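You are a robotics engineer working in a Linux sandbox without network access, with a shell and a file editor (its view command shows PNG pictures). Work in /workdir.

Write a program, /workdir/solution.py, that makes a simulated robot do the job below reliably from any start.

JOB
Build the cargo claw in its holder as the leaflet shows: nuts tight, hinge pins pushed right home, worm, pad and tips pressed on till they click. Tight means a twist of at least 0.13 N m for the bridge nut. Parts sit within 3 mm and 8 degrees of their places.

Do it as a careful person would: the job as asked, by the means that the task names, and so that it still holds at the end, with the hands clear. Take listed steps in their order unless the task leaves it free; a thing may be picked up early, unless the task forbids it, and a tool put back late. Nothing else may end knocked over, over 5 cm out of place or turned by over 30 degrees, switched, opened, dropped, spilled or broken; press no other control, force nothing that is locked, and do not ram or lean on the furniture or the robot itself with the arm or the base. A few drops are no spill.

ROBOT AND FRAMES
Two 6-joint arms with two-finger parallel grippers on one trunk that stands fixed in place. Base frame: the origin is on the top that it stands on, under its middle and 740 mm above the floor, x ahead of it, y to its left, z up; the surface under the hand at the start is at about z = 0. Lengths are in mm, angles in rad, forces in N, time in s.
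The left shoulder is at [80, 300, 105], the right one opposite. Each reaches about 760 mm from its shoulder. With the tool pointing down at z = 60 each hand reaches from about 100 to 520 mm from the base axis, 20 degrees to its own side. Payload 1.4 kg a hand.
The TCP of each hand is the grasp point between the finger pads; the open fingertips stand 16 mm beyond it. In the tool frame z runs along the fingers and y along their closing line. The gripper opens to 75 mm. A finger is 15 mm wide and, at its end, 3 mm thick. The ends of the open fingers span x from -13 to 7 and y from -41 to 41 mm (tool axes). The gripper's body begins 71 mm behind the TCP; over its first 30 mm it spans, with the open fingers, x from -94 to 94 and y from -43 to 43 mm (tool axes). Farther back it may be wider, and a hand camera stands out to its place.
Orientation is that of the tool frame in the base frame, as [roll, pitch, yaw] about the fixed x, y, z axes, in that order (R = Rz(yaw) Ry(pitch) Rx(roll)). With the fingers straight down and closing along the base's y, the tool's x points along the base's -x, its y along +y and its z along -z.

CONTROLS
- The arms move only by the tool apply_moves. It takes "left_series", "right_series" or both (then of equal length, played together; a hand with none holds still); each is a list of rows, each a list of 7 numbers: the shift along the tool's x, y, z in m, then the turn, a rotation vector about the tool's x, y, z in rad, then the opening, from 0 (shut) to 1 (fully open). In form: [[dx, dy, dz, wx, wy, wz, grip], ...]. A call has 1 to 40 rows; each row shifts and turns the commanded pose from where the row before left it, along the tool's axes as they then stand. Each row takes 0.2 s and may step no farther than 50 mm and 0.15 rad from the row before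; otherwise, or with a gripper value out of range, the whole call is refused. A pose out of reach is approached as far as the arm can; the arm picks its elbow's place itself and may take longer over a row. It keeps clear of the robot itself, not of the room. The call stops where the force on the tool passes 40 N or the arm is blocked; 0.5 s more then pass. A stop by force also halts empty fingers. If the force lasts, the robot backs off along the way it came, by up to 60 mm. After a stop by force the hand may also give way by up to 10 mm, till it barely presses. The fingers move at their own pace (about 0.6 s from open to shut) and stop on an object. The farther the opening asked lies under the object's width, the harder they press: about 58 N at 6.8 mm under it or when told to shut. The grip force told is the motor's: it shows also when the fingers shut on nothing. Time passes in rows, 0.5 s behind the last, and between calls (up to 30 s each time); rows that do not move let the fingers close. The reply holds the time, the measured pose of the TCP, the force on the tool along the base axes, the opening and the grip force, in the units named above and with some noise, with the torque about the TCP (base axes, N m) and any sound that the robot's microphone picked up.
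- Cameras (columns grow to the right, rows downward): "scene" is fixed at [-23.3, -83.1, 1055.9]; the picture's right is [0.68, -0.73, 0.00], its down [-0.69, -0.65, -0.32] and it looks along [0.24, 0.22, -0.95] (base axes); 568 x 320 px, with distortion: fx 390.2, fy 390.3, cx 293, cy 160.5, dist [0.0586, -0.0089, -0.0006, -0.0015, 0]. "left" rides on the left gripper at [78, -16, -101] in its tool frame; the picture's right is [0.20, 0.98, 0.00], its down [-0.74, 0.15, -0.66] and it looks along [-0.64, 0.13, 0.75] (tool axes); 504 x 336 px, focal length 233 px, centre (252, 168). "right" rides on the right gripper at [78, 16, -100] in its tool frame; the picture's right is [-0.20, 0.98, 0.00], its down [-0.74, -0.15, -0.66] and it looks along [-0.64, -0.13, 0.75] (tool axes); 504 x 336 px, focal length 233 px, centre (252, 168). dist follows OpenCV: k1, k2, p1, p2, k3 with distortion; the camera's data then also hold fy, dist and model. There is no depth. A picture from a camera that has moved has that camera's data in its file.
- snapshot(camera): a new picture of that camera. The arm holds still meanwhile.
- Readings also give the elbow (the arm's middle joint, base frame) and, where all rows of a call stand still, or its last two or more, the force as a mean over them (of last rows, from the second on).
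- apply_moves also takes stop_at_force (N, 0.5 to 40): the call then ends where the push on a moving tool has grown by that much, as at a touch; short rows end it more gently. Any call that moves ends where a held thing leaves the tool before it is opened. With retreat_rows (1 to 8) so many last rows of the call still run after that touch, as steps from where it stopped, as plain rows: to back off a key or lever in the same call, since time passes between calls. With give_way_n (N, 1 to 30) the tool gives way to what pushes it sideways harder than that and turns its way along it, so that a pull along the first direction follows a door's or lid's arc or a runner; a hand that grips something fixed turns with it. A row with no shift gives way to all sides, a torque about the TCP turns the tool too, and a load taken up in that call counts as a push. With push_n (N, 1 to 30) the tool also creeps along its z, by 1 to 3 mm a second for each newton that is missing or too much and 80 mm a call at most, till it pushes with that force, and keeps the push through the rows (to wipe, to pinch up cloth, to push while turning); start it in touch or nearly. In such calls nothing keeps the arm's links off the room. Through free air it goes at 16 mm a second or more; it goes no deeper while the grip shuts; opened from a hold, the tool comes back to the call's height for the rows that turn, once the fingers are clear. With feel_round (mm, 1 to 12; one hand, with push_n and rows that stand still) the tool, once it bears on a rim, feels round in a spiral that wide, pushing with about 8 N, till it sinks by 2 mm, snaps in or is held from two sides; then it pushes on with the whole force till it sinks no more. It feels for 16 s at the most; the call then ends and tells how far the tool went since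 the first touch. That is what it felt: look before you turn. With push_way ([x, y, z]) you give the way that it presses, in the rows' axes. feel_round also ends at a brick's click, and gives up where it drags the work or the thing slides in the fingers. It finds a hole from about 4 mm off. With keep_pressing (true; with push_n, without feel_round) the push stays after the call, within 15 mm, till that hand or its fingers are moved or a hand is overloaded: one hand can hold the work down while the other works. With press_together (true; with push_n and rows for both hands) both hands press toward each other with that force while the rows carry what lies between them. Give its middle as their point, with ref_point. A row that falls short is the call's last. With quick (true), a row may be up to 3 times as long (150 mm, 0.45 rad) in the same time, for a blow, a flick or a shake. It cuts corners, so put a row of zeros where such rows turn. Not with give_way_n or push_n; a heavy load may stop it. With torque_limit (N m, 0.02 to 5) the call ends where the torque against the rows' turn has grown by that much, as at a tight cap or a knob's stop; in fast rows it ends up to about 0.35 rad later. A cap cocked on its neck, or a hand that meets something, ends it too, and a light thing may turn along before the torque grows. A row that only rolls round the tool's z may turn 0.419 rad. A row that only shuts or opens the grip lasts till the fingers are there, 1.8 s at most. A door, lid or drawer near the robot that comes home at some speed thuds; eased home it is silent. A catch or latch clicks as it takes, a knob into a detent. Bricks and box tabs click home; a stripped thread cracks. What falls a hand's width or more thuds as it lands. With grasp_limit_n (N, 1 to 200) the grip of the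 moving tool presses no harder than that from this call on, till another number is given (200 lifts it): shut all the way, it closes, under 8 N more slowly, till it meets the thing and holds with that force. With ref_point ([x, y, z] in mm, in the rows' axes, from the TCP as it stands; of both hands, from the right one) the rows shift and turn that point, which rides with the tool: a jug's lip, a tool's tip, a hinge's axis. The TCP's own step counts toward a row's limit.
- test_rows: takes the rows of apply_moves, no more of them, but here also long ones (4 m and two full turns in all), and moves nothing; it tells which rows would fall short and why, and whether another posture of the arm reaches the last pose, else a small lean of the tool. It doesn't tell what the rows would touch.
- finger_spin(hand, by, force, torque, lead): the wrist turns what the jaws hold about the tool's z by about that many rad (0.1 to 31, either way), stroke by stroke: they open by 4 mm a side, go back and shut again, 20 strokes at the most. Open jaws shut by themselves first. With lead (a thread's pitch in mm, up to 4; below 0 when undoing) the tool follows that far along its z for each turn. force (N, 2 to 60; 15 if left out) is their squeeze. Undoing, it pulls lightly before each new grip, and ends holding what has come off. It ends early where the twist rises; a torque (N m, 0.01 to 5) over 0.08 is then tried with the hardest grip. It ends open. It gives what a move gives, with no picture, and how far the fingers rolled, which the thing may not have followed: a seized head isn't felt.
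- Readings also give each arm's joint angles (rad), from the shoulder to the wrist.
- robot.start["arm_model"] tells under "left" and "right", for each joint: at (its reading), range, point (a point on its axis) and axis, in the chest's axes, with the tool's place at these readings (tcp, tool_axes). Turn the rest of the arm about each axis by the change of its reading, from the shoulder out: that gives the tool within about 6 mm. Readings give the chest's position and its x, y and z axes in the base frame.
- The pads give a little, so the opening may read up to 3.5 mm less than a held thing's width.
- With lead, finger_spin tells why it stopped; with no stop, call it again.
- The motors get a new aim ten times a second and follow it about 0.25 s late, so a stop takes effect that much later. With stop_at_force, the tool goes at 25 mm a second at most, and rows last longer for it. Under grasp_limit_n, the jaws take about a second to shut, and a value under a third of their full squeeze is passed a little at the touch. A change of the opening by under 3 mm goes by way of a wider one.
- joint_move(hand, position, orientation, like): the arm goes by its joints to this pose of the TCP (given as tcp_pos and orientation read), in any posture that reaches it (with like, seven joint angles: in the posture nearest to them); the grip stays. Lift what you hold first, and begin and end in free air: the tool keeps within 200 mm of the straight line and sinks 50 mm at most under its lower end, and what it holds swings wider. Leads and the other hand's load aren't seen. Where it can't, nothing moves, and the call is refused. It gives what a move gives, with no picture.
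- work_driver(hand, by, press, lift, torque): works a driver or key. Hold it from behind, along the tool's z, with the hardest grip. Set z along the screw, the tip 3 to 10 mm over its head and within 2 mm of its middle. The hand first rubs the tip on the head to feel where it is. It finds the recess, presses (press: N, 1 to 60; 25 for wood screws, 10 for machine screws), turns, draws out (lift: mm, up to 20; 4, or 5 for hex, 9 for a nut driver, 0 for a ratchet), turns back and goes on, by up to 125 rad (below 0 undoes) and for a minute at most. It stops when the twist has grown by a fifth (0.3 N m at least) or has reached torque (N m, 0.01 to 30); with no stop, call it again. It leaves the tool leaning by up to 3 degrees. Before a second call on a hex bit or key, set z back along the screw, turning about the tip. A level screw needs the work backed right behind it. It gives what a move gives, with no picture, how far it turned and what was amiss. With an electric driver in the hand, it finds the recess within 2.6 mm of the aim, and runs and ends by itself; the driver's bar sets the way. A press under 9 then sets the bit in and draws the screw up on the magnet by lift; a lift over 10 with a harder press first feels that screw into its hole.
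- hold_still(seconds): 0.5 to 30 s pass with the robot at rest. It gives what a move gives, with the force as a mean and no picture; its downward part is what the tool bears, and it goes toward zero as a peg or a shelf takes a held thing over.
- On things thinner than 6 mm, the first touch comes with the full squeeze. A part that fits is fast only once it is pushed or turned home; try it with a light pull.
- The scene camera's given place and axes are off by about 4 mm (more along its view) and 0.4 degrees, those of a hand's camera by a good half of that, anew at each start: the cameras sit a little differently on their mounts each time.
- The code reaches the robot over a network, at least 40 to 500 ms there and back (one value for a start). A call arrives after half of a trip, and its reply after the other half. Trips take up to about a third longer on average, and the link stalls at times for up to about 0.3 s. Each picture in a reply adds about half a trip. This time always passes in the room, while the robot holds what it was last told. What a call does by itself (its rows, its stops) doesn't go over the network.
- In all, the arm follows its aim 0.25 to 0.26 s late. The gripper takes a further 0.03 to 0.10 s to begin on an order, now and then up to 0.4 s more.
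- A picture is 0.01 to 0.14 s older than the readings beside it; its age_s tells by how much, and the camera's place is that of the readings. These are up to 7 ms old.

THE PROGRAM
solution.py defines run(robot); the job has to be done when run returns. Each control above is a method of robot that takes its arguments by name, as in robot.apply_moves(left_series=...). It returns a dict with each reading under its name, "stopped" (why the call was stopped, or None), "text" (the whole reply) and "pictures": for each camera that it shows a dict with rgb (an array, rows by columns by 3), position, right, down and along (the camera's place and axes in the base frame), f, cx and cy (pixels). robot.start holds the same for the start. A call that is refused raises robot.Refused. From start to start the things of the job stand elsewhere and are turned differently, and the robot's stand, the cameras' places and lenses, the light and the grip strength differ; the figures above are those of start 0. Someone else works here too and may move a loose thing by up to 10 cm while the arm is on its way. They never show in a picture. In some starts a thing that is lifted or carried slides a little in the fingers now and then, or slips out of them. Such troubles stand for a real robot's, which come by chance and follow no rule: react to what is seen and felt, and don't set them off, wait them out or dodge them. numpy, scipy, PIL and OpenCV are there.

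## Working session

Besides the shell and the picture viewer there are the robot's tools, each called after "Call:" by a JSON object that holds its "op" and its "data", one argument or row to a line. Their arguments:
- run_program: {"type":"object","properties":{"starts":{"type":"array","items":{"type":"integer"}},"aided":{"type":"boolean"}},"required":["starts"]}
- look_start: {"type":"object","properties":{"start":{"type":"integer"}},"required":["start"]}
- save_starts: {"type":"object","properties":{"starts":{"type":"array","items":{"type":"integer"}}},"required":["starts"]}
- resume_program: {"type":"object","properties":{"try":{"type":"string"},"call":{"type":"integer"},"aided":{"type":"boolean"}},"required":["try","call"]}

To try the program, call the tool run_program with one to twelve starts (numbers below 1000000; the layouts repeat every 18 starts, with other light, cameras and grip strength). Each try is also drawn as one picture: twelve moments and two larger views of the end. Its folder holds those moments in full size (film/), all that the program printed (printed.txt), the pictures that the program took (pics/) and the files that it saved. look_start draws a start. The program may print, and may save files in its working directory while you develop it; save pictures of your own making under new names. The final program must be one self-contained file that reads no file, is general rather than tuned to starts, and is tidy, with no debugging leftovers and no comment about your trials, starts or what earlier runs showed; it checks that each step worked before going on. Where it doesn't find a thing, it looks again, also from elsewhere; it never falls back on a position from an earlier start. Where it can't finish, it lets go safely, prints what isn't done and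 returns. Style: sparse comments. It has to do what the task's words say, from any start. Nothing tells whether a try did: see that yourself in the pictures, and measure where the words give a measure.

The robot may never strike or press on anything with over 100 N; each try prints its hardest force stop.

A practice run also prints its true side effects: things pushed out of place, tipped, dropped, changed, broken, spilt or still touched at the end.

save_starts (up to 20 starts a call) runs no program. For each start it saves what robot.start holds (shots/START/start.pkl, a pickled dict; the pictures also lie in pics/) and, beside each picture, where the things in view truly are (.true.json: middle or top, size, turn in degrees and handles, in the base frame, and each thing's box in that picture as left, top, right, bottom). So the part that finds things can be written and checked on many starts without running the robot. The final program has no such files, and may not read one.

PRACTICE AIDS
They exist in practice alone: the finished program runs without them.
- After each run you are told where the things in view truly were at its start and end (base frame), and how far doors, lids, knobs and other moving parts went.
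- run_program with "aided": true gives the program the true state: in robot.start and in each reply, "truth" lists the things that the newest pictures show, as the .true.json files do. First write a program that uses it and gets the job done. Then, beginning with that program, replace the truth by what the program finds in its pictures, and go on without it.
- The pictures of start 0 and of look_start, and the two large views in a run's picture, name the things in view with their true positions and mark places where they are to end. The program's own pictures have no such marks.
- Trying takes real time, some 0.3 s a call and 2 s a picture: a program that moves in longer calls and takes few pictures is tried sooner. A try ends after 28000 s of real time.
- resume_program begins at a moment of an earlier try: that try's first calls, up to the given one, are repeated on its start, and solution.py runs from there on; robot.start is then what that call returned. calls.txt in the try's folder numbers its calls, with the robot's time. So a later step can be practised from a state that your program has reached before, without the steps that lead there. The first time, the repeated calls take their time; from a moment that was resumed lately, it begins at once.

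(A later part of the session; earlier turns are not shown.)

```bash
cd /workdir; cat src/e_parts.py src/f_world.py
```

```text
# ---------------------------------------------------------------- what the things look like

STUD, HINGE = 26.92, (46.02, 0, 63.6)
CLEVISES = [turn_z(45 + 90 * k) for k in range(4)]
SLOTS = [shift(0, 58 * k - 87, 10) for k in range(4)]


def holder_solids():
    solids = [(box(-80, 80, -80, 80, 0, 10, 8.6), "plate"), (box(-51.55, 51.55, -51.55, 51.55, 10, 14.65, 4), "grey"),
              (box(-10.66, 10.66, -13.76, -10.91, 14.65, 34.65), "grey"),
              (box(-10.66, 10.66, 31.39, 33.17, 14.65, 34.65), "grey")]
    for s in (-1, 1):
        solids += [(rod(5.12, 14.65, 77, s * STUD), "post"),
                   (lathe((2.64, 77), (2.64, 96.65), (1.64, 98.65), x=s * STUD), "bright"),
                   (box(s * 10.66, s * 13.68, -13.76, 33.17, 14.65, 34.65), "grey")]
    cheek = [(32.97, 14.65), (58.77, 14.65), (58.77, 70.8), (55.92, 73.65), (35.82, 73.65), (32.97, 70.8)]
    for k, clevis in enumerate(CLEVISES):
        solids += placed(turn_z(90 * k), [(box(52.75, 61.31, -15.24, 15.24, 10, 19.3), "black")])
        solids += placed(clevis, [
            (slab(cheek, 6.19, 12.85), "grey"), (slab(cheek, -12.85, -6.19), "grey"),
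            (box(32.97, 58.77, -6.19, 6.19, 14.65, 51.6), "grey"), (box(56.9, 58.77, -6.19, 6.19, 51.6, 57.5), "grey"),
            (box(32.97, 35.7, -6.19, 6.19, 51.6, 57.5), "grey"),
            (slab(circle(5.08, HINGE[0], HINGE[2]), -12.9, -12), "brass"),
            (slab(circle(2.26, HINGE[0], HINGE[2]), -12.95, -12), "hole")])
    return solids


def servo_solids():
    body = [(box(-9.8, 9.8, -10.1, 30.3, z0, z1), m)
            for z0, z1, m in ((0, 9.25, "black"), (9.25, 26.15, "purple"), (26.15, 37.2, "black"))]
    flanges = [(box(-8.7, 8.7, y0, y1, 26.45, 29), "black") for y0, y1 in ((-17.35, -10.1), (30.3, 37.55))]
    return body + flanges + [(lathe((2.7, 37.2), (2.7, 43), (1.7, 44)), "brass")]


def bridge_solids():
    solids = [(rod(11.5, 0, 11.65), "blue"), (lathe((3.5, 11.65), (3.5, 17), (2.5, 18)), "steel"),
              (box(-STUD, STUD, -3.35, 3.35, 0, 11.2), "blue")]
    for x in (-STUD, STUD):
        solids += [(rod(6.35, 0, 11.45, x), "blue"), (rod(2.4, 10, 11.5, x), "hole")]
    return solids


def pin_solids():
    rims = [(4.2 + 1.5 * np.sin(a), 1.5 * np.sin(a) + 0.02, 1.5 - 1.5 * np.cos(a)) for a in rad(np.linspace(0, 90, 5))]
    head = loft(*[(rect(-half, half, -half, half, r), z) for half, r, inset in rims for z in (inset - 24, -inset)])
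    return placed(turn_y(90), [(head, "orange"), (lathe((2.1, 0), (2.1, 22), (1.1, 23.2)), "steel")])


def finger_solids():
    outlines = ([(-32.6, 8), (-9.6, 8), (-9.6, 24.9), (-30.6, 24.9)], [(-9.6, 0), (9.6, 0), (9.6, 24.9), (-9.6, 24.9)],
                [(-9.6, 24.9), (9.6, 24.9), (29.6, 58.3), (15.6, 58.3)],
                [(15.6, 58.3), (29.6, 58.3), (11.3, 91), (-2, 91), (-2, 88)])
    return [(slab(outline, -6.1, 6.1), "white") for outline in outlines] + [(box(0.8, 9, -4, 4, 91, 101), "white")]


def rack_solids():
    cheeks = [(box(-13.7, 13.7, side * 6.5, side * 12.2, 0, 14.75), "wood") for side in (-1, 1)]
    return [(box(-40, 40, -115, 115, 0, 10, 4), "wood")] + [s for slot in SLOTS for s in placed(slot, cheeks)]


WORM_SOLIDS = [(lathe((9.6, 0), (11.7, 4.2), (11.7, 17.8), (9.75, 21.4)), "cream"),
               (lathe((3.35, 21.4), (3.35, 30.5), (2.3, 32)), "steel")]
BUSH_SOLIDS = [(rod(7.65, 0, 10), "brass"), (rod(4.1, -0.05, 10.05), "hole")]
NUT_SOLIDS = [(rod(4.5, 0, 4.5), "mirror"), (rod(8.45, 4.5, 13.9), "mirror"), (rod(8.45, 13.9, 14), "bright"),
              (rod(2.46, -0.05, 14.05), "hole")]
PAD_SOLIDS = [(lathe((10.8, 0), (11.05, 12.7), (8, 16)), "black")]
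TIP_SOLIDS = [(loft((square(7.35), 0), (square(7.55), 16.3), (square(6.1), 20)), "red")]


def jaw_solids(side):
    """One jaw, with its pad at y = 0."""
    layers = [(rect(back, front, side * inner, side * outer), z) for z, back, front, inner, outer in (
        (14, -3.74, 5.95, -0.24, 2.62), (8, -11.36, 5.41, 0.06, 4.05), (0, -19.78, 5.47, 0.46, 5.46),
        (-11.92, -30.6, 5.57, 1.06, 7.45), (-49.72, -62, 5.86, 2.95, 23), (-70, -94, 5.9, 3, 23))]
    return [(loft(a, b), "jaw") for a, b in zip(layers, layers[1:])]


JAWS = {side: Shape(jaw_solids(side)) for side in (-1, 1)}
PALM = Shape([(box(-90, 14, -43, 43, -100, -56), "jaw")])
HAND_BODY = surface([
    (box(-94, 6, -43, 43, -84, -70), "jaw"), (rod(33, -205, -78, -44), "jaw"),
    (box(70, 102, -33, 33, -125, -93), "jaw"), (box(-16, 80, -22, 22, -138, -116), "jaw")], 10)
JAW_POINTS = {side: np.vstack([surface(JAWS[side].solids, 4.5), box(-3, 5.9, 0, 2.6 * side, 15.9, 16)]) for side in JAWS}
PINCH = np.array([0.5, 0, 10])
TABLE = 0.6


def hand_points(width):
    return np.vstack([HAND_BODY] + [JAW_POINTS[s] + [0, s * width / 2, 0] for s in JAWS])


def pointing(heading, lean):
    """A tool that points down with its jaws' slopes toward heading, and leans that way."""
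    return turn_z(heading) @ turn_y(180 - lean)


def grips(width, points, headings=(0,), cost=0.0):
    """Tool poses in a part's frame, each with the part's width there and a cost."""
    return [(shift(*point) @ pointing(heading, lean) @ shift(*-PINCH), width,
             cost + 0.2 * k + ((lean - 10) / 35) ** 2 + (max(lean - 28, 0) / 12) ** 2)
            for k, point in enumerate(points) for heading in headings for lean in range(-45, 51, 5)]


def side_grips(width, points, headings=(0,), slant=0):
    """Grips from the side and from below, for a part that has fallen over."""
    return [(shift(*point) @ turn_y(slant) @ pointing(heading, lean) @ shift(z=-2) @ shift(*-PINCH), width, 8 + 0.5 * k)
            for k, point in enumerate(points) for heading in headings for lean in range(45, 316, 10)]


def folds(n, turn=turn_z):
    return [turn(360 * k / n) for k in range(n)]


def resting(T, points):
    """A pose moved up or down until the lowest of some points is on the table."""
    return moved(T, UP * (TABLE - apply(T, points)[:, 2].min()))


class Kind:
    """A sort of thing: its shape and leading tints, the turns that leave it the same, and its grips."""

    def __init__(self, name, solids, key, turns, holds=(), count=1, headings=range(0, 360, 20), side=turn_y(90)):
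        self.name, self.shape, self.key, self.count = name, Shape(solids), tint_set(key), count
        self.turns, self.round = np.array(turns), len(turns) > 4
        self.middle = (self.shape.V.min(0) + self.shape.V.max(0)) / 2
        self.radius = norm(self.shape.V - self.middle, axis=1).max()
        self.upright, self.side = (resting(np.eye(4), self.shape.V) if holds else np.eye(4)), resting(side, self.shape.V)
        self.period = 360 / sum(turn[2, 2] > 0.99 for turn in turns)
        self.rests = [turn_z(heading) @ self.upright for heading in headings if heading < self.period]
        if holds:
            self.grips, self.widths, self.costs = (np.array(column) for column in zip(*filter(self.fits, holds)))
            self.points = surface(solids, 4)

    def fits(self, hold):
        """Whether the hand touches the part with its pads alone, there and on its way in."""
        T, width, _ = hold
        places = (T, width + 2), (T, width + 8), (T @ shift(z=-7), width + 4), (T @ shift(z=-14), width + 4)
        return all(self.shape.distances(apply(U, hand_points(gap)), 1.0).min() > 0 for U, gap in places)

    def stands(self, T):
        return (T @ self.turns)[:, 2, 2].max() > 0.985

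    def about_middle(self, mm, deg):
        """Covariance of a pose that is unsure in every way that shows."""
        A = adjoint(shift(*self.middle))
        return A @ spread(mm, [deg, deg, 0.01 if self.round else deg]) @ A.T


HOLDER = Kind("holder", holder_solids(), "dark", folds(1), headings=range(-40, 41, 10))
RACK = Kind("rack", rack_solids(), "wood brass", folds(2), headings=range(0, 180, 10))
SERVO = Kind("servo", servo_solids(), "dark purple", folds(1),
             grips(20, [(0, y, 34) for y in (10, 15, 5, 0, 20)], (90, 270)) + grips(40.6, [(0, 10.1, 38.8)], (0, 180), 2.5)
             + side_grips(40.6, [(0, 10.1, 13), (0, 10.1, 7), (-4, 10.1, 37), (4, 10.1, 37)], (0, 180))
             + side_grips(20, [(0, 22, 28), (0, -2, 28), (0, 10, 8)], (90, 270)))
WORM = Kind("worm", WORM_SOLIDS, "light", folds(24), grips(23.4, [(0, 0, 13), (0, 0, 17)]) + side_grips(23.4, [(0, 0, 13)]))
BUSH = Kind("bush", BUSH_SOLIDS, "brass", folds(24), grips(15.6, [(0, 0, 9.5)]) + side_grips(15.6, [(0, 0, 7)]))
BRIDGE = Kind("bridge", bridge_solids(), "blue", folds(2),
              grips(23.2, [(0, 0, 9.8)]) + grips(66.7, [(0, 0, 9.8)], (90,), 5)
              + side_grips(23.2, [(0, 0, 7)]) + side_grips(66.7, [(0, 0, 7)], (90,)), side=turn_x(90))
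NUT = Kind("nut", NUT_SOLIDS, "light", folds(24), grips(17, [(0, 0, 12)]) + side_grips(17, [(0, 0, 10)]), 2)
PAD = Kind("pad", PAD_SOLIDS, "dark", folds(24), grips(22, [(0, 0, 10)]) + side_grips(22, [(0, 0, 9)]))
FINGER = Kind("finger", finger_solids(), "light", folds(1),
              grips(12, [(11, 0, 42), (17, 0, 51), (21, 0, 60), (15, 0, 71), (9, 0, 82)], (0, 180))
              + side_grips(12.2, [(16.5, 0, 69), (12.5, 0, 76)], (90, 270), -30)
              + side_grips(14, [(9.5, 0, 39), (14, 0, 45.5)], (90, 270), 34), 4, headings=(), side=turn_x(90))
PIN = Kind("pin", pin_solids(), "orange", folds(4, turn_x), grips(11.8, [(x, 0, 3.8) for x in (-14, -18, -21)], (0, 180)), 4)
TIP = Kind("tip", TIP_SOLIDS, "red", folds(4), grips(15, [(0, 0, 11)]) + side_grips(15, [(0, 0, 11)]), 4)
PARTS = [SERVO, WORM, BUSH, BRIDGE, NUT, PAD, FINGER, PIN, TIP]
# ---------------------------------------------------------------- where the things are

def lying(kind, T, mm, deg, sink=0.01):
    """Covariance of a thing that rests at T and is unsure in its place and heading alone."""
    A = adjoint(frame(T[:3, :3].T))
    return A @ spread([mm, mm, sink], [0.01, 0.01, 0.01 if kind.round and abs(T[2, 2]) > 0.9 else deg]) @ A.T


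class Thing:
    """A shape with an uncertain pose on the table, on another thing or in a hand."""

    def __init__(self, belief, kind, T, cov):
        self.belief, self.kind, self.block = belief, kind, belief.add(0, 0)
        self.shape, self.middle, self.radius = kind.shape, kind.middle, kind.radius
        self.seat = self.width = self.grip = self.exit = None
        self.score, self.shown = 1, 0
        self.put(None, T, cov)

    def put(self, parent, T, cov):
        self.parent, self.origin = parent, T
        self.belief.reset(self.block, cov)

    def local(self):
        return self.origin @ twist(self.belief.x[self.block])

    def place(self):
        """The pose, and its world twist per change of the belief."""
        W, G = self.parent.place() if self.parent else (np.eye(4), np.zeros((6, len(self.belief.x))))
        W = W @ self.local()
        G[:, self.block] = adjoint(W)
        return W, G

    def centre(self):
        return apply(self.pose(), self.middle)

    def gap(self, other):
        return norm(self.centre() - other.centre())

    def pose(self):
        if self.parent is None:
            return self.local()
        return (self.parent.tool() if isinstance(self.parent, Arm) else self.parent.pose()) @ self.local()


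class View:
    """A fresh picture of a hand camera, in which things can be measured."""

    def __init__(self, arm, things, pic=None):
        self.arm, self.things, self.belief = arm, things, arm.belief
        self.pic = pic or arm.snapshot()
        FITS.clear()  #dev

    def hand(self):
        T = inv(self.arm.lens_pose())
        return [(PALM, T)] + [(JAWS[s], T @ shift(0, s * self.arm.width / 2)) for s in JAWS]

    def others(self, thing, T):
        """The hand, and the things that lie before or behind the one at T."""
        eye, items = inv(self.arm.camera()[0]), self.hand()
        P = apply(T, thing.middle)
        for other in self.things:
            if other is not thing:
                U = eye @ other.pose()
                Q = apply(U, other.middle)
                if rad(angle(P, Q)) < 1.2 * (thing.radius / norm(P) + other.radius / norm(Q)) + 0.05:
                    items.append((other.shape, U))
        return items

    def blur(self, thing, T):
        """Covariance of what a model's flaws make of a fitted pose; depth is the least sure."""
        P = apply(T, thing.middle)
        along, scale = T[:3, :3].T @ unit(P), norm(P) / self.pic.f
        cov = spread(0.15 * scale + 0.03, np.degrees(0.2 * scale / thing.radius))
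        cov[:3, :3] += np.outer(along, along) * ((0.8 if thing.kind in PARTS else 0.12) * scale * norm(P) / thing.radius) ** 2
        A = adjoint(shift(*thing.middle))
        return A @ cov @ A.T

    def haze(self, part, T):
        """Covariance for what one picture hardly tells of a small part: its distance, and its tilt toward the camera."""
        P, A, cov = apply(T, part.middle), adjoint(shift(*part.middle)), np.zeros((6, 6))
        along = np.outer(*[unit(P) @ T[:3, :3]] * 2)
        cov[:3, :3], cov[3:, 3:] = along * (norm(P) / 12) ** 2, (np.eye(3) - along) * (2.5 * norm(P) / self.pic.f / part.radius) ** 2
        return A @ cov @ A.T

    def fit(self, thing, slack=0):
        """Fits a thing about where it is believed to be, give or take a further covariance."""
        (C, eye), (W, G) = self.arm.camera(), thing.place()
        H, T = adjoint(inv(W)) @ (G - eye), inv(C) @ W
        cov, P = H @ self.belief.P @ H.T + self.blur(thing, T) + slack, apply(T, thing.middle)
        J = (np.eye(3) - np.outer(unit(P), unit(P))) @ T[:3, :3] @ np.c_[np.eye(3), -skew(thing.middle)]
        reach = 3 * np.sqrt(np.linalg.eigvalsh(J @ cov @ J.T)[-1]) * self.pic.f / max(P[2], 30)
        step = self.pic.spacing(thing, T)
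        if reach > 5:
            fit = search_fit(self.pic, thing.shape, T, cov, self.others(thing, T), min(reach, 60), step=step)
        else:
            fit = Fit(self.pic, thing.shape, T, cov, self.others(thing, T), step=step)
        fit.H, fit.change = H, untwist(inv(T) @ fit.T)
        fit.before = cov + self.haze(thing, T) * (thing.kind in PARTS)
        fit.shown, fit.tinted, _, _, fit.bare = self.likeness(thing.kind, fit.T, self.others(thing, fit.T))
        fit.alike = fit.count > 15 and (fit.tinted > 0.5 or (fit.score > 0.55 and fit.bare < 0.35))
        return fit

    def take(self, fit):
        """Learns from a fit; the less so, the farther the linear model has had to stretch."""
        stretch = min(0.3, 2 * norm(fit.change[3:]) + norm(fit.change[:3]) / 300)
        after = inv(inv(fit.before) + fit.info)
        self.belief.absorb(fit.H, fit.before, after @ np.linalg.solve(fit.cov, fit.change), after + stretch ** 2 * (fit.before - after))
        return stretch

    def measure(self, thing, score=0.45, surprise=6.0, again=True):
        """Fits a thing and, if the fit is good, learns from it."""
        fit = self.fit(thing)
        fit.good = fit.alike and fit.score > score and fit.surprise < surprise
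        if again: FITS.append((thing, fit))  #dev
        if fit.good and self.take(fit) > 0.08 and again:
            self.measure(thing, score, surprise, False)
        return fit

    def measure_jaws(self):
        """Learns from the sight of the jaws' blades how the camera sits on the hand."""
        blades = Shape([s for side in JAWS for s in placed(shift(0, side * self.arm.width / 2), JAWS[side].solids[:4])])
        T, H = inv(self.arm.lens_pose()), np.zeros((6, len(self.belief.x)))
        H[:, self.arm.mount] = -adjoint(inv(T))
        cov = H @ self.belief.P @ H.T + spread(0.15, 0.1)
        fit = search_fit(self.pic, blades, T, cov, [(PALM, T)], 14)
        if fit.score > 0.45 and fit.surprise < 6:
            self.belief.absorb(H, cov, untwist(inv(T) @ fit.T), fit.cov)
        return fit

    def sees(self, thing, margin=0):
        P = apply(inv(self.arm.camera()[0]) @ thing.pose(), thing.middle)
        return 40 < P[2] and norm(P) < 560 and self.pic.inside(self.pic.project(P), -margin * thing.radius * self.pic.f / P[2])

    def covered(self, things=None):
        """The pixels that the hand and the known things account for."""
        eye, mask = inv(self.arm.camera()[0]), np.zeros(self.pic.rgb.shape[:2], np.uint8)
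        for shape, T in self.hand() + [(thing.shape, eye @ thing.pose()) for thing in (self.things if things is None else things)]:
            for V, _ in shape.solids:
                P = apply(T, V)
                if P[:, 2].min() > 20:
                    cv2.fillConvexPoly(mask, cv2.convexHull(np.round(self.pic.project(P)).astype(np.int32)), 1)
        return grown(mask, 2)

    def likeness(self, kind, T, others=(), covered=None):
        """How much of a thing at T is in sight, how much of that has its tints, how much of its surroundings
        is table, the middle of its leading tints, and how much of its place is table."""
        P = apply(T, kind.shape.V)
        grid = self.pic.window(P)
        if grid.size < 18 or P[:, 2].min() < 20:
            return 0, 0, 0, None, 0
        rays, (u, v) = self.pic.rays(grid.reshape(-1, 2)), np.moveaxis(grid, -1, 0)
        depth, solid, _ = kind.shape.cast(T, rays)
        body, material = np.isfinite(depth).reshape(u.shape), kind.shape.material[solid].reshape(u.shape)
        plain = (first_hits(others, rays)[0] >= depth).reshape(u.shape) if covered is None else ~covered[v, u]
        tint, core, ring = self.pic.tints[v, u], grown(body, -1) & plain, grown(body, 3) & ~grown(body, 1) & plain
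        leading = body & plain & (SHOWS[material] & kind.key).any(-1) & ~SHOWS[material, 0]
        if not core.any() or not leading.any():
            return 0, 0, 0, None, 0
        shown = (body & plain).sum() / body.sum() * self.pic.inside(self.pic.project(P), 0).mean()
        clean, bare = (tint[ring] == 0).sum() / (ring.sum() + 1), (tint[core] == 0).mean()
        return shown, SHOWS[material, tint][core].mean(), clean, grid[leading].mean(0), bare

    def ground(self, uv, height):
        """The point at some height that a pixel shows."""
        C = self.arm.camera()[0]
        ray = C[:3, :3] @ self.pic.rays(np.asarray(uv, float))
        return C[:3, 3] + ray * (height - C[2, 3]) / min(ray[2], -0.05)

    def patches(self, kind, covered):
        """Middles of the unexplained patches that have a kind's tints and about its size."""
        mask = grown(grown(kind.key[self.pic.tints] & ~covered, -1), 1)
        _, _, boxes, middles = cv2.connectedComponentsWithStats(mask.astype(np.uint8))
        eye = self.arm.camera()[0][:3, 3]
        for (_, _, width, height, area), uv in zip(boxes[1:], middles[1:]):
            spot = self.ground(uv, 10)
            scale = norm(spot - eye) / self.pic.f / norm(self.pic.rays(uv))
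            if norm(spot - eye) < min(520, 2 * eye[2]) and spot[0] > -40 and area > 15:
                if 0.3 < np.sqrt(area) * scale / kind.radius and max(width, height) * scale / kind.radius < 3.6:
                    yield uv

    def doubt(self, W):
        """Covariance of the camera's pose, as it shows in a thing at W."""
        H = adjoint(inv(W)) @ self.arm.camera()[1]
        return H @ self.belief.P @ H.T

    def guesses(self, kind, uv, covered):
        """The best fits of a kind, in any of its ways of lying, to the patch at uv."""
        C, rough = self.arm.camera()[0], []
        for rest in kind.rests:
            middle = apply(rest, kind.middle)
            W = moved(rest, self.ground(uv, middle[2]) - middle)
            for last in (False, False, True)[kind in PARTS:]:
                shown, tinted, clean, at, _ = self.likeness(kind, inv(C) @ W, covered=covered)
                if at is not None and not last:
                    W = moved(W, self.ground(uv, middle[2]) - self.ground(at, middle[2]))
            rough.append((tinted * clean * (shown > 0.4), W))
        for rating, W in sorted(rough, key=lambda pair: -pair[0])[:3]:
            if rating > 0.3:
                probe, T = Thing(Belief(), kind, W, 0), inv(C) @ W
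                cov = lying(kind, W, 3 + kind.radius / 6, 10, 1) + self.doubt(W)
                fit = search_fit(self.pic, kind.shape, T, cov, self.others(probe, T), 5 + kind.radius / 6, step=self.pic.spacing(probe, T))
                shown, tinted, clean = self.likeness(kind, fit.T, covered=covered)[:3]
                if shown > 0.6 and fit.count > 18 and fit.score > 0.55 and fit.score * tinted * clean > (0.5 if kind in PARTS else 0.36):
                    found, middle = C @ fit.T, apply(W, kind.middle)
                    turn = rot(UP * rotvec(found[:3, :3] @ W[:3, :3].T)) @ W[:3, :3]
                    spot = self.ground(self.pic.project(apply(fit.T, kind.middle)), middle[2])
                    yield fit.score * tinted * clean, kind, frame(turn, spot - turn @ kind.middle)

    def adopt(self, kind, W):
        """Adds a thing at W if the picture bears it out."""
        thing = Thing(self.belief, kind, W, lying(kind, W, 15, 5))
        if self.measure(thing, 0.55, 4.5).good:
            self.things[:] = [old for old in self.things if old.parent or old.gap(thing) > 0.5 * min(kind.radius, old.radius)]
            self.things.append(thing)

    def discover(self, kinds, near=None):
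        covered, eye = self.covered(), inv(self.arm.camera()[0])
        found = [guess for kind in kinds for uv in self.patches(kind, covered)
                 if near is None or norm(self.ground(uv, 10) - near) < 640 for guess in self.guesses(kind, uv, covered)]
        taken = []
        for _, kind, W in sorted(found, key=lambda guess: -guess[0]):
            P = apply(eye @ W, kind.middle)
            if all(rad(angle(P, other)) > 0.8 * radius / norm(other) for other, radius in taken):
                taken.append((P, kind.radius))
                self.adopt(kind, W)

    def discover_fingers(self, rack):
        for slot in SLOTS:
            poses = rack.pose() @ slot @ RACK.turns
            probes = [Thing(self.belief, FINGER, W, lying(FINGER, W, 1.5, 1.5, 0.2) + spread(0.01, 1)) for W in poses
                      if not any(old.kind is FINGER and norm(old.pose()[:3, 3] - W[:3, 3]) < 20 for old in self.things)]
            fits = [(self.fit(probe), probe) for probe in probes if self.sees(probe)]
            fit, probe = max(fits, key=lambda pair: pair[0].score * pair[0].tinted, default=(None, None))
            if fit and fit.shown > 0.6 and fit.score > 0.5 and fit.tinted > 0.7:
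                self.take(fit)
                self.things.append(probe)

    def study(self):
        """Measures the known things in sight, forgets loose ones that are gone, and adds new ones."""
        for thing in sorted(self.things, key=lambda thing: -thing.radius):
            if thing.parent is None and self.sees(thing, thing.kind not in PARTS) and (thing.kind not in PARTS or self.sure()):
                fit = self.measure(thing)
                if thing.kind in PARTS and not fit.good and fit.shown > 0.75 and fit.bare > 0.5:
                    self.things.remove(thing)
        for kind in (HOLDER, RACK):
            if not any(thing.kind is kind for thing in self.things):
                self.discover([kind])
        for thing in list(self.things):
            if thing.kind is RACK and self.sure():
                self.discover_fingers(thing)
            if thing.kind is HOLDER and self.sure():
                self.discover(PARTS, thing.centre())

    def sure(self):
        """Whether the camera's tilt is known well enough to tell small things apart by their places."""
        return np.trace(self.doubt(np.eye(4))[3:5, 3:5]) < rad(1.2) ** 2
```

```bash
cd /workdir; cat src/f_zfallen.py src/g_space.py src/h_bench.py
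```

```text
# ---------------------------------------------------------------- parts that have fallen

class Glimpse:
    """A kept picture, and those of its pixels that may show a kind and that the hand and some things do not explain."""

    def __init__(self, view, kind, things):
        self.pic, self.kind, self.camera = view.pic, kind, view.arm.camera()[0]
        self.scene = view.hand() + [(thing.shape, inv(self.camera) @ thing.pose()) for thing in things]
        width, height = self.pic.size
        rays = self.pic.rays(np.moveaxis(np.mgrid[0:height:2, 0:width:2][::-1], 0, -1).reshape(-1, 2) + 0.5)
        hits = [first_hits(self.scene, some) for some in np.array_split(rays, 12)]
        depth, _, _, material, _ = (np.concatenate(column) for column in zip(*hits))
        depth = np.minimum(depth, self.camera[2, 3] / np.maximum(-rays @ self.camera[2, :3], 0.05))
        self.depth, material = (np.kron(a.reshape(-1, (width + 1) // 2), np.ones((2, 2), int))[:height, :width]
                                for a in (depth, material))
        tints = SHOWS[kind.shape.material[kind.shape.material != MATERIAL["hole"]]].any(0)
        odd = [(self.pic.tints == tint) & ~grown(SHOWS[material, tint], 3) for tint in np.flatnonzero(tints[1:]) + 1]
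        self.odd, self.shows = grown(grown(np.any(odd, 0), -1), 1), tints[self.pic.tints]

    def spots(self):
        """About where the odd patches of the kind's leading tints and size lie."""
        leading = self.odd & self.kind.key[self.pic.tints]
        count, labels = cv2.connectedComponents(grown(leading, 3).astype(np.uint8))
        for label in range(1, count):
            v, u = np.nonzero((labels == label) & leading)
            uv, depth = np.c_[u, v], np.percentile(self.depth[v, u], 70) - 8
            size, P = depth / self.pic.f / self.kind.radius, self.pic.rays(uv.mean(0)) * depth
            if 60 < norm(P) < 520 and len(u) > max(15, 0.06 / size ** 2) and np.ptp(uv, axis=0).max() * size < 3.2:
                yield apply(self.camera, P)

    def focus(self, spot):
        """Settles on the patch nearest to the line of sight of a spot. Tells whether there is one."""
        eye = self.camera[:3, 3]
        aside = lambda other: norm(np.cross(spot - eye, unit(other - eye)))
        self.spot = min(self.spots(), key=aside, default=None)
        if self.spot is None or aside(self.spot) > 20 + self.kind.radius / 2:
            return False
        P, pixels = apply(inv(self.camera), self.spot), np.argwhere(self.odd)[:, ::-1]
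        self.pixels = pixels[norm(pixels - self.pic.project(P), axis=1) < (1.3 * self.kind.radius + 3) * self.pic.f / P[2]]
        v, u = distance_transform_edt(~grown(self.shows, 1), return_distances=False, return_indices=True)
        self.ways_in = np.stack([u - np.arange(u.shape[1]), v - np.arange(len(v))[:, None]], -1)
        return len(self.pixels) > 10

    def misfit(self, X, material):
        """How badly each of many sets of points covers the patch, in mm, and the shift that would help."""
        P = apply(inv(self.camera), X).astype(np.float32)
        uv, scale = self.pic.project(P).astype(np.float32), P[:, :1, 2:] / self.pic.f
        u, v = np.moveaxis(np.clip(uv + 0.5, 0, self.pic.size - 1).astype(int), -1, 0)
        strays = self.ways_in[v, u] * scale * (self.pic.inside(uv) & (P[..., 2] < self.depth[v, u] + 6))[..., None]
        pixels = self.pixels[::len(self.pixels) // 50 + 1]
        unlike = np.float32(1e5) * ~SHOWS[material, self.pic.tints[pixels[:, 1:], pixels[:, :1]]]
        nearest = ((uv * uv).sum(-1)[:, None] - np.float32(2 * pixels) @ np.swapaxes(uv, 1, 2) + unlike).argmin(-1)
        bare = (pixels - np.take_along_axis(uv, nearest[..., None], 1)) * scale
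        steps = np.stack([(some / np.maximum(norm(some, axis=2, keepdims=True) / 10, 1)).mean(1) for some in (strays, bare)])
        return sum(np.minimum(norm(some, axis=2), 10).mean(1) for some in (strays, bare)), steps.sum(0) @ self.camera[:3, :2].T

    def overlap(self, W):
        """The share of the patch and of the kind at W that agree."""
        T, (u, v) = inv(self.camera) @ W, self.pixels.T
        depth, solid, _ = self.kind.shape.cast(T, self.pic.rays(self.pixels))
        agreed = (np.isfinite(depth) & SHOWS[self.kind.shape.material[solid], self.pic.tints[v, u]]).sum()
        grid = self.pic.window(apply(T, self.kind.shape.V), 1e5).reshape(-1, 2)
        (depth, solid, _), (u, v) = self.kind.shape.cast(T, self.pic.rays(grid)), grid.T
        wrong = ((depth < self.depth[v, u] + 6) & ~SHOWS[self.kind.shape.material[solid], self.pic.tints[v, u]]).sum()
        return agreed / (len(self.pixels) + wrong)


def meeting(glimpses):
    """The point nearest to the lines of sight of the patches of some glimpses."""
    weights = [1.03 * np.eye(3) - np.outer(*[unit(one.spot - one.camera[:3, 3])] * 2) for one in glimpses]
    return np.linalg.solve(sum(weights), sum(W @ one.spot for W, one in zip(weights, glimpses)))


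def rough_poses(kind, glimpses, count=16):
    """The poses, in any attitude, that best cover the patches of some glimpses."""
    ups = []
    for tilt, way in itertools.product(range(0, 91 if kind is BUSH else 181, 30), range(0, 360, 30)):
        R = (turn_y(tilt) @ turn_z(way))[:3, :3]
        if all(((R @ kind.turns[:, :3, :3])[:, 2] @ other[2]).max() < 0.99 for other in ups):
            ups.append(R)
    R = np.array([spin(2, rad(heading)) @ up for up in ups for heading in range(0, 360, 20)
                  if heading < kind.period or abs(up[2, 2]) < 0.99])
    skins = [(surface([solid], kind.radius / 4), MATERIAL[solid[1]]) for solid in kind.shape.solids if solid[1] != "hole"]
    points, material = np.vstack([X for X, _ in skins]), np.concatenate([[m] * len(X) for X, m in skins])
    W = frame(R, meeting(glimpses) - R @ points.mean(0))
    for keep in (2000, 2000, 600, 300, 100, 100, 100, count):
        costs, shifts = zip(*(one.misfit(apply(W, points), material) for one in glimpses))
        W = moved(W, 1.5 * np.mean(shifts, 0))[np.argsort(sum(costs))[:keep]]
    return W


def fine_pose(kind, glimpses, W):
    """Fits a pose to the edges in one glimpse after another. Returns a rating of it, and the pose."""
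    cov = kind.about_middle(4, 12)
    for reach in (7, 3):
        scores = []
        for one in glimpses:
            T = inv(one.camera) @ W
            fit = search_fit(one.pic, kind.shape, T, cov, one.scene, reach, step=one.pic.spacing(kind, T))
            if fit.count > 15 and fit.score > 0.3:
                W, cov = one.camera @ fit.T, fit.cov + kind.about_middle(0.8, 2.5)
            scores.append(fit.score if fit.count > 15 else 0.4)
    sunk = max(-3 - apply(W, kind.shape.V)[:, 2].min(), 0)
    log("    fallen %.2f %.2f" % (np.mean(scores), np.mean([one.overlap(W) for one in glimpses])), apply(W, kind.middle), W[:3, 2], W[:3, 0], "sunk %.1f" % sunk)  #dev
    return 0.7 * np.mean(scores) + 0.3 * np.mean([one.overlap(W) for one in glimpses]) - 0.02 * sunk, W


def fallen_pose(kind, glimpses):
    """The best rating of a pose in some glimpses, and that pose. Each short part is also tried end for end."""
    best = lambda poses: max((fine_pose(kind, glimpses, W) for W in poses), key=lambda pair: pair[0])
    W = best(rough_poses(kind, glimpses))[1]
    flips = [shift(*kind.middle) @ turn @ shift(*-kind.middle) for turn in (turn_x(180), turn_y(180), turn_z(180))]
    return best([W, *(W @ flip for flip in flips if kind is not BUSH)])
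# ---------------------------------------------------------------- free space and ways through it

GIRTH = 38


class Terrain:
    """Height maps of the obstacles, grown by each of a few margins for the hand and for the arm's links.
    The claw's fingers overhang, so the hand is tested against their true shape."""

    MARGINS, LINK_MARGINS = (1, 2.5, 5, 10, 20), (5, 20)
    CORNER, SIZE = np.array([-300, -1000]), (1200, 2000)

    def __init__(self, solids, fingers):
        bulges = [apply(T, V) for T in fingers for V, _ in FINGER.shape.solids]
        self.fingers, self.beside_finger = fingers, self.heights(bulges, [20])[20]
        self.maps = self.heights(solids, self.MARGINS) | self.heights(solids + bulges, np.add(self.LINK_MARGINS, GIRTH))

    def heights(self, solids, widths):
        maps = {width: np.zeros(self.SIZE, np.int16) for width in widths}
        for V in sorted(solids, key=lambda V: V[:, 2].max()):
            outline = cv2.convexHull(np.round(8 * (V[:, :2] - self.CORNER)[:, ::-1]).astype(np.int32))
            for width, heights in maps.items():
                top = int(4 * (V[:, 2].max() + width))
                cv2.fillConvexPoly(heights, outline, top, shift=3)
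                cv2.polylines(heights, [outline], True, top, int(2 * width), shift=3)
        return {width: heights.ravel() for width, heights in maps.items()}

    def clearance(self, X, margins, girth, floor):
        """The widest margin that each set of balls keeps; from the table it keeps floor times as much."""
        at = np.clip(X[..., :2] - self.CORNER + 0.5, 0, np.subtract(self.SIZE, 1)).astype(np.int32)
        cell, z = at[..., 0] * self.SIZE[1] + at[..., 1], 4 * X[..., 2]
        clear, open_ = np.zeros(len(X)), np.arange(len(X))
        for margin in margins:
            heights = np.maximum(self.maps[girth + margin][cell[open_]], 4 * (girth + max(1.5, floor * margin)))
            open_ = open_[(z[open_] > heights).all(1)]
            clear[open_] = margin
        if not girth:
            row, point = np.nonzero((z < self.beside_finger[cell]) & (clear > 0)[:, None])
            for T in self.fingers if len(row) else ():
                gaps = FINGER.shape.distances(apply(inv(T), X[row, point]))
                np.minimum.at(clear, row, gaps * (gaps > 1.3))
        return clear

    def around(self, arm, Q, points, floor=0.0):
        """The clearance of the forearm, and of points that ride with the tool, at each set of angles."""
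        clear, share = np.zeros(len(Q)), np.linspace(0, 1, 9)[:, None]
        for first in range(0, len(Q), 200):
            q = Q[first:first + 200]
            P = arm.link.points(q)
            motor = P[:, 2:] - 52 * (spin(2, q[:, 0]) @ spin(1, q[:, 1:4].sum(1)))[:, None, :, 0]
            links = np.concatenate([P[:, 1:2] + share * (P[:, 2:3] - P[:, 1:2]), P[:, 3:], motor], 1)
            clear[first:first + 200] = np.minimum(self.clearance(apply(arm.tool(q), points), self.MARGINS, 0, floor),
                                                  self.clearance(links, self.LINK_MARGINS, GIRTH, floor))
        return clear

    def route(self, arm, goal, points, rng):
        """Angles to pass on the way to goal, each with the least clearance of its leg."""
        ends = np.array([arm.q, goal])
        high = np.c_[ends[:, 0], [[-0.2, 1.1, 1.6]] * 2, ends[:, 4:]]
        vias = [ends + (high - ends) * share for share in (0.15, 0.35, 0.6, 1)]
        vias += [arm.within_limits(arm.joints_for(moved(arm.tool(ends), UP * rise))) for rise in (20, 45, 80)]
        vias = np.vstack(vias)
        vias = np.vstack([vias, np.repeat(vias, 2, axis=0) + rng.normal(0, 0.2, (2 * len(vias), 6))])
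        vias = vias[arm.link.room(vias) > 0]
        nodes = np.vstack([ends, vias[self.around(arm, vias, points) > 0]])
        length = norm((nodes[:, None] - nodes) * [400, 400, 300, 240, 190, 110], axis=2)
        cost, clear = length + 120, {}
        while True:
            before = dijkstra(cost, indices=0, return_predecessors=True)[1]
            if before[1] < 0:
                return []
            path = [1]
            while path[0]:
                path.insert(0, before[path[0]])
            legs = list(zip(path, path[1:]))
            if all(leg in clear for leg in legs):
                return [(nodes[b], clear[a, b]) for a, b in legs]
            for a, b in set(legs) - set(clear):
                n = int(length[a, b] / 12) + 2
                c = self.around(arm, nodes[a] + (nodes[b] - nodes[a]) * (np.arange(n)[:, None] + 0.5) / n, points, 3)
                clear[a, b] = c.min()
                # Only the first steps may graze something, if the arm already stands that close.
                excused = min(np.argmax(np.r_[c, 1] > 0), 4) * (a == 0)
                risk = length[a, b] * np.mean((20 / np.maximum(c, 1)) ** 1.3 - 1) + 3000 * excused
                cost[a, b] = 0 if (c == 0).sum() > excused else cost[a, b] + risk
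# ---------------------------------------------------------------- looking about

STANCES = np.array([turn_z(way) @ turn_y(-tilt) @ pointing(roll - way, 0) for tilt in (0, 15, 30, 45, 60)
                    for way in range(0, 360, 30 if tilt else 360) for roll in range(0, 360, 20)])
CELLS = np.moveaxis(np.mgrid[0:900:10, -1000:1000:10, 0:1][..., 0], 0, -1) + np.array([5.0, 5, 0])
NEAR, AJAR = 430, 12


class Bench:
    """The two arms, and what they know of the table."""

    def __init__(self, robot):
        self.robot, self.belief, self.rng = robot, Belief(), np.random.default_rng(1)
        self.arms = [Arm(robot, name, self.belief) for name in ("left", "right")]
        self.things, self.active, self.hands = [], None, self.arms
        self.seen, self.table, self.wood = np.zeros((3, *CELLS.shape[:2]), bool)
        sides = [arm.tool()[1, 3] for arm in self.arms]
        self.ends = [min(sides[1] - 90, -NEAR), max(sides[0] + 90, NEAR)]

    def all(self, kind):
        return [thing for thing in self.things if thing.kind is kind]

    def loose(self, kind):
        return [thing for thing in self.all(kind) if thing.parent is None]

    def surroundings(self):
        """Solids that stand for the trunk, the arms' feet and all that has not been seen to be bare table."""
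        solids = [rod(53, 0, 60), rod(42, 0, 105), box(-300, 24, -24, 24, 0, 1000)]
        solids += [rod(52, 0, 150, *arm.link.base[:2]) for arm in self.arms]
        solids += [box(-300, 900, -1000, self.ends[0], 0, 1000), box(-300, 900, self.ends[1], 1000, 0, 1000)]
        if not (self.all(HOLDER) and self.all(RACK)):
            solids.append(box(150, NEAR, -1000, 1000, 0, 112))
        elif len(self.all(FINGER)) < FINGER.count:
            solids.append(apply(self.all(RACK)[0].pose(), box(-36, 36, -98, 98, 0, 112)))
        free = self.table | (CELLS[..., 0] < NEAR)
        for thing in self.things:
            if thing.parent is None:
                V = apply(thing.pose(), thing.shape.V)[:, 1::-1] - CELLS[0, 0, 1::-1]
                free |= grown(cv2.fillConvexPoly(np.uint8(free) * 0, cv2.convexHull(np.int32(V / 10 + 0.5)), 1), 2)
        free = grown(grown(free, 4), -4)
        fronts = 10 * np.argmin(np.vstack([free[:, ::2] & free[:, 1::2], np.zeros(100, bool)]), axis=0)
        for x, y in zip(fronts, range(-1000, 1000, 20)):
            # Behind the holder stands the leaflet, which leans back.
            leans = any(abs(y - holder.centre()[1]) < 220 for holder in self.all(HOLDER))
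            steps = [(x + 0.55 * z, z + 20) for z in range(0, 241, 15)] if leans else [(x, 255)]
            solids += [box(front, 900, y, y + 20, 0, top) for front, top in steps]
        return solids

    def terrain(self, arm, without=None, ghosts=()):
        """What an arm must keep clear of, less one thing and with some (kind, pose) that are not there yet."""
        items = [(thing.kind, thing.pose()) for thing in self.things if thing not in (without, arm.held)] + list(ghosts)
        solids = [apply(T, V) for kind, T in items if kind is not FINGER for V, _ in kind.shape.solids]
        other = self.arms[arm is self.arms[0]]
        q = self.parked(other)
        links = other.link.points(q)[1:, None] + rod(45, -45, 0)[::3]
        solids += [apply(other.tool(q), hand_points(AJAR)), links.reshape(-1, 3)]
        return Terrain(self.surroundings() + solids, [T for kind, T in items if kind is FINGER])

    def load_points(self, arm, width):
        points = hand_points(width)[::2]
        return np.vstack([points, apply(arm.held.local(), arm.held.kind.points)]) if arm.held else points

    def parked(self, arm):
        return np.array([0.15 * np.sign(arm.link.base[1]), -0.45, 1.25, 1.6, 0, 0])

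    def use(self, arm):
        """Parks the arm that worked last, if it is not this one."""
        if self.active not in (None, arm):
            self.travel(self.active, self.parked(self.active), AJAR)
        if arm not in (None, self.active):
            arm.sync(arm.q)
        self.active = arm

    def travel(self, arm, goal, opening=None):
        self.use(arm)
        terrain, points = self.terrain(arm), self.load_points(arm, max(arm.width, opening or 0))
        legs = terrain.route(arm, goal, points, self.rng)
        if not legs:
            # The hand may stand closer to something than a route is allowed to come.
            back = arm.line(moved(arm.tool(), 20 * unit(UP - arm.tool()[:3, 2])))
            if arm.link.room(back).min() > -0.03 and terrain.around(arm, arm.q[None], points)[0] < 5:
                arm.follow(back, 35)
            legs = terrain.route(arm, goal, points, self.rng)
        if not legs:
            raise Setback("there is no free way")
        log("  travel", arm.name, [float(c) for _, c in legs])  #dev
        for k, (q, clear) in enumerate(legs):
            late = k == 0 and len(legs) > 1 and clear < 20
            if not arm.follow([q], np.interp(clear, [2.5, 20], [70, 220]), None if late else opening, 0):
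                raise Setback("the arm was stopped on its way")
        arm.sync(arm.aim)

    def wake(self):
        """Raises both hands, and lets each camera learn its mount from the sight of its jaws."""
        for arm in self.arms:
            rise = arm.link.solve(moved(arm.link.pose(arm.q), 70 * UP))
            parked = self.parked(arm)
            arm.follow([arm.within_limits(rise), np.r_[rise[0], parked[1:]]], rest=0)
            arm.follow([parked], rest=4)
            for opening in (arm.WIDEST, 40, AJAR):
                arm.wait(2, opening)
                View(arm, self.things).measure_jaws()

    def look(self, arm):
        """Takes a picture and learns what it shows of the table."""
        view = View(arm, self.things)
        view.study()
        eye = view.arm.camera()[0]
        P = apply(inv(eye), CELLS.reshape(-1, 3)).reshape(CELLS.shape)
        uv, covered, far = view.pic.project(P), view.covered(), norm(P, axis=2)
        shown = view.pic.inside(uv) & (P[..., 2] > 0) & (far < 1.75 * eye[2, 3])
        u, v = np.round(uv[shown]).astype(int).T
        self.table[shown] |= ~covered[v, u] & (view.pic.tints[v, u] == 0)
        self.wood[shown] |= grown(RACK.key[view.pic.tints] & ~covered, -2)[v, u]
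        if view.sure() == bool(self.all(HOLDER)):
            plain = ~grown(view.covered(()), 12)[v, u] & view.pic.inside(uv[shown], 18)
            self.seen[shown] |= plain & (far[shown] < 470) & (far[shown] > 1.05 * eye[2, 3])
        rows = CELLS[0, self.table[:60].sum(0) > 8, 1].tolist()
        self.ends = [min([self.ends[0], *rows]), max([self.ends[1], *rows])]
        return view

    def look_at(self, point, distance, arms=None, unlike=()):
        """Looks at a point from above, if possible not from the directions in unlike. Returns the view, or None."""
        choices = []
        for arm in arms or self.hands:
            spot = apply(arm.lens, distance * unit([0, -0.2, 1]))
            poses = frame(STANCES[:, :3, :3], point - STANCES[:, :3, :3] @ spot)
            Q = arm.joints_for(poses)
            keep = arm.link.room(Q) > 0.08
            keep[keep] = self.terrain(arm).around(arm, Q[keep], self.load_points(arm, arm.width), 3) >= 20
            for q, eye in zip(Q[keep], poses[keep] @ arm.lens):
                sight = unit(point - eye[:3, 3])
                cost = (angle(sight, -UP) / 30) ** 2 + 0.5 * norm((q - arm.q) * [1, 1, 1, 1, 1, 0.5]) + abs(q[4]) / 2
                cost += 1.5 * (arm is not self.active) + sum(max(0, 4 - angle(sight, old) / 10) for old in unlike)
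                choices.append((cost, arm, q, sight))
        if not choices:
            return None
        _, arm, q, sight = min(choices, key=lambda choice: choice[0])
        self.travel(arm, q, None if arm.held else AJAR)
        view = self.look(arm)
        view.sight = sight
        return view

    def search(self, centre, done, looks=40):
        """Looks over the unseen table, outward from centre, until done()."""
        reach, off = np.min([norm(CELLS - arm.link.base, axis=2) for arm in self.hands], 0), norm((CELLS - centre)[..., :2], axis=2)
        within = (reach < 640) & (reach > 90) & (norm(CELLS, axis=2) > 60) & (CELLS[..., 0] < 640) & (off < 700)
        aimed = np.zeros_like(self.seen)
        while looks and not done():
            wanted = ~self.seen * (CELLS[..., 1] > self.ends[0] - 60) * (CELLS[..., 1] < self.ends[1] + 60)
            wanted = within / (1 + (off / 300) ** 2) * (wanted + 30 * self.wood * (not self.all(RACK)))
            gain = cv2.GaussianBlur(wanted, (0, 0), 8, borderType=cv2.BORDER_CONSTANT) * (wanted > 0) * ~aimed
            if gain.max() < 0.004:
                return
            spot = CELLS.reshape(-1, 3)[gain.argmax()]
            aimed |= norm(CELLS - spot, axis=2) < 70
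            view = any(self.look_at(spot, distance) for distance in (310, 400, 230))
            log("search", spot, view, "%.3f" % gain.max(), len(self.things))  #dev
            looks -= view

    def look_round(self, point, distances, arms=None, done=lambda: False):
        """Looks at a point from one side after another, until done(). Returns the number of looks."""
        sights = []
        for distance in distances:
            view = None if done() else self.look_at(point, distance, arms, sights)
            sights += [view.sight] if view else []
        return len(sights)

    def survey(self):
        """Finds the holder and the rack, gauges both arms on the holder, then finds the parts."""
        for _ in range(2):
            self.seen[:] = False
            self.search(np.array([300.0, 0, 0]), lambda: self.all(HOLDER) and self.all(RACK))
        if not (self.all(HOLDER) and self.all(RACK)):
            raise Setback("the holder or the rack was not found")
        self.holder, self.rack = self.all(HOLDER)[0], self.all(RACK)[0]
        self.hands = [arm for arm in sorted(self.arms, key=lambda arm: arm is not self.active)
                      if self.look_round(self.holder.centre(), (200, 260, 200), [arm]) > 1]
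        self.look_round(self.rack.centre(), (290, 250, 330, 290), done=lambda: len(self.all(FINGER)) == FINGER.count)
        self.search(self.holder.centre(), lambda: all(len(self.all(kind)) >= kind.count for kind in PARTS))
```

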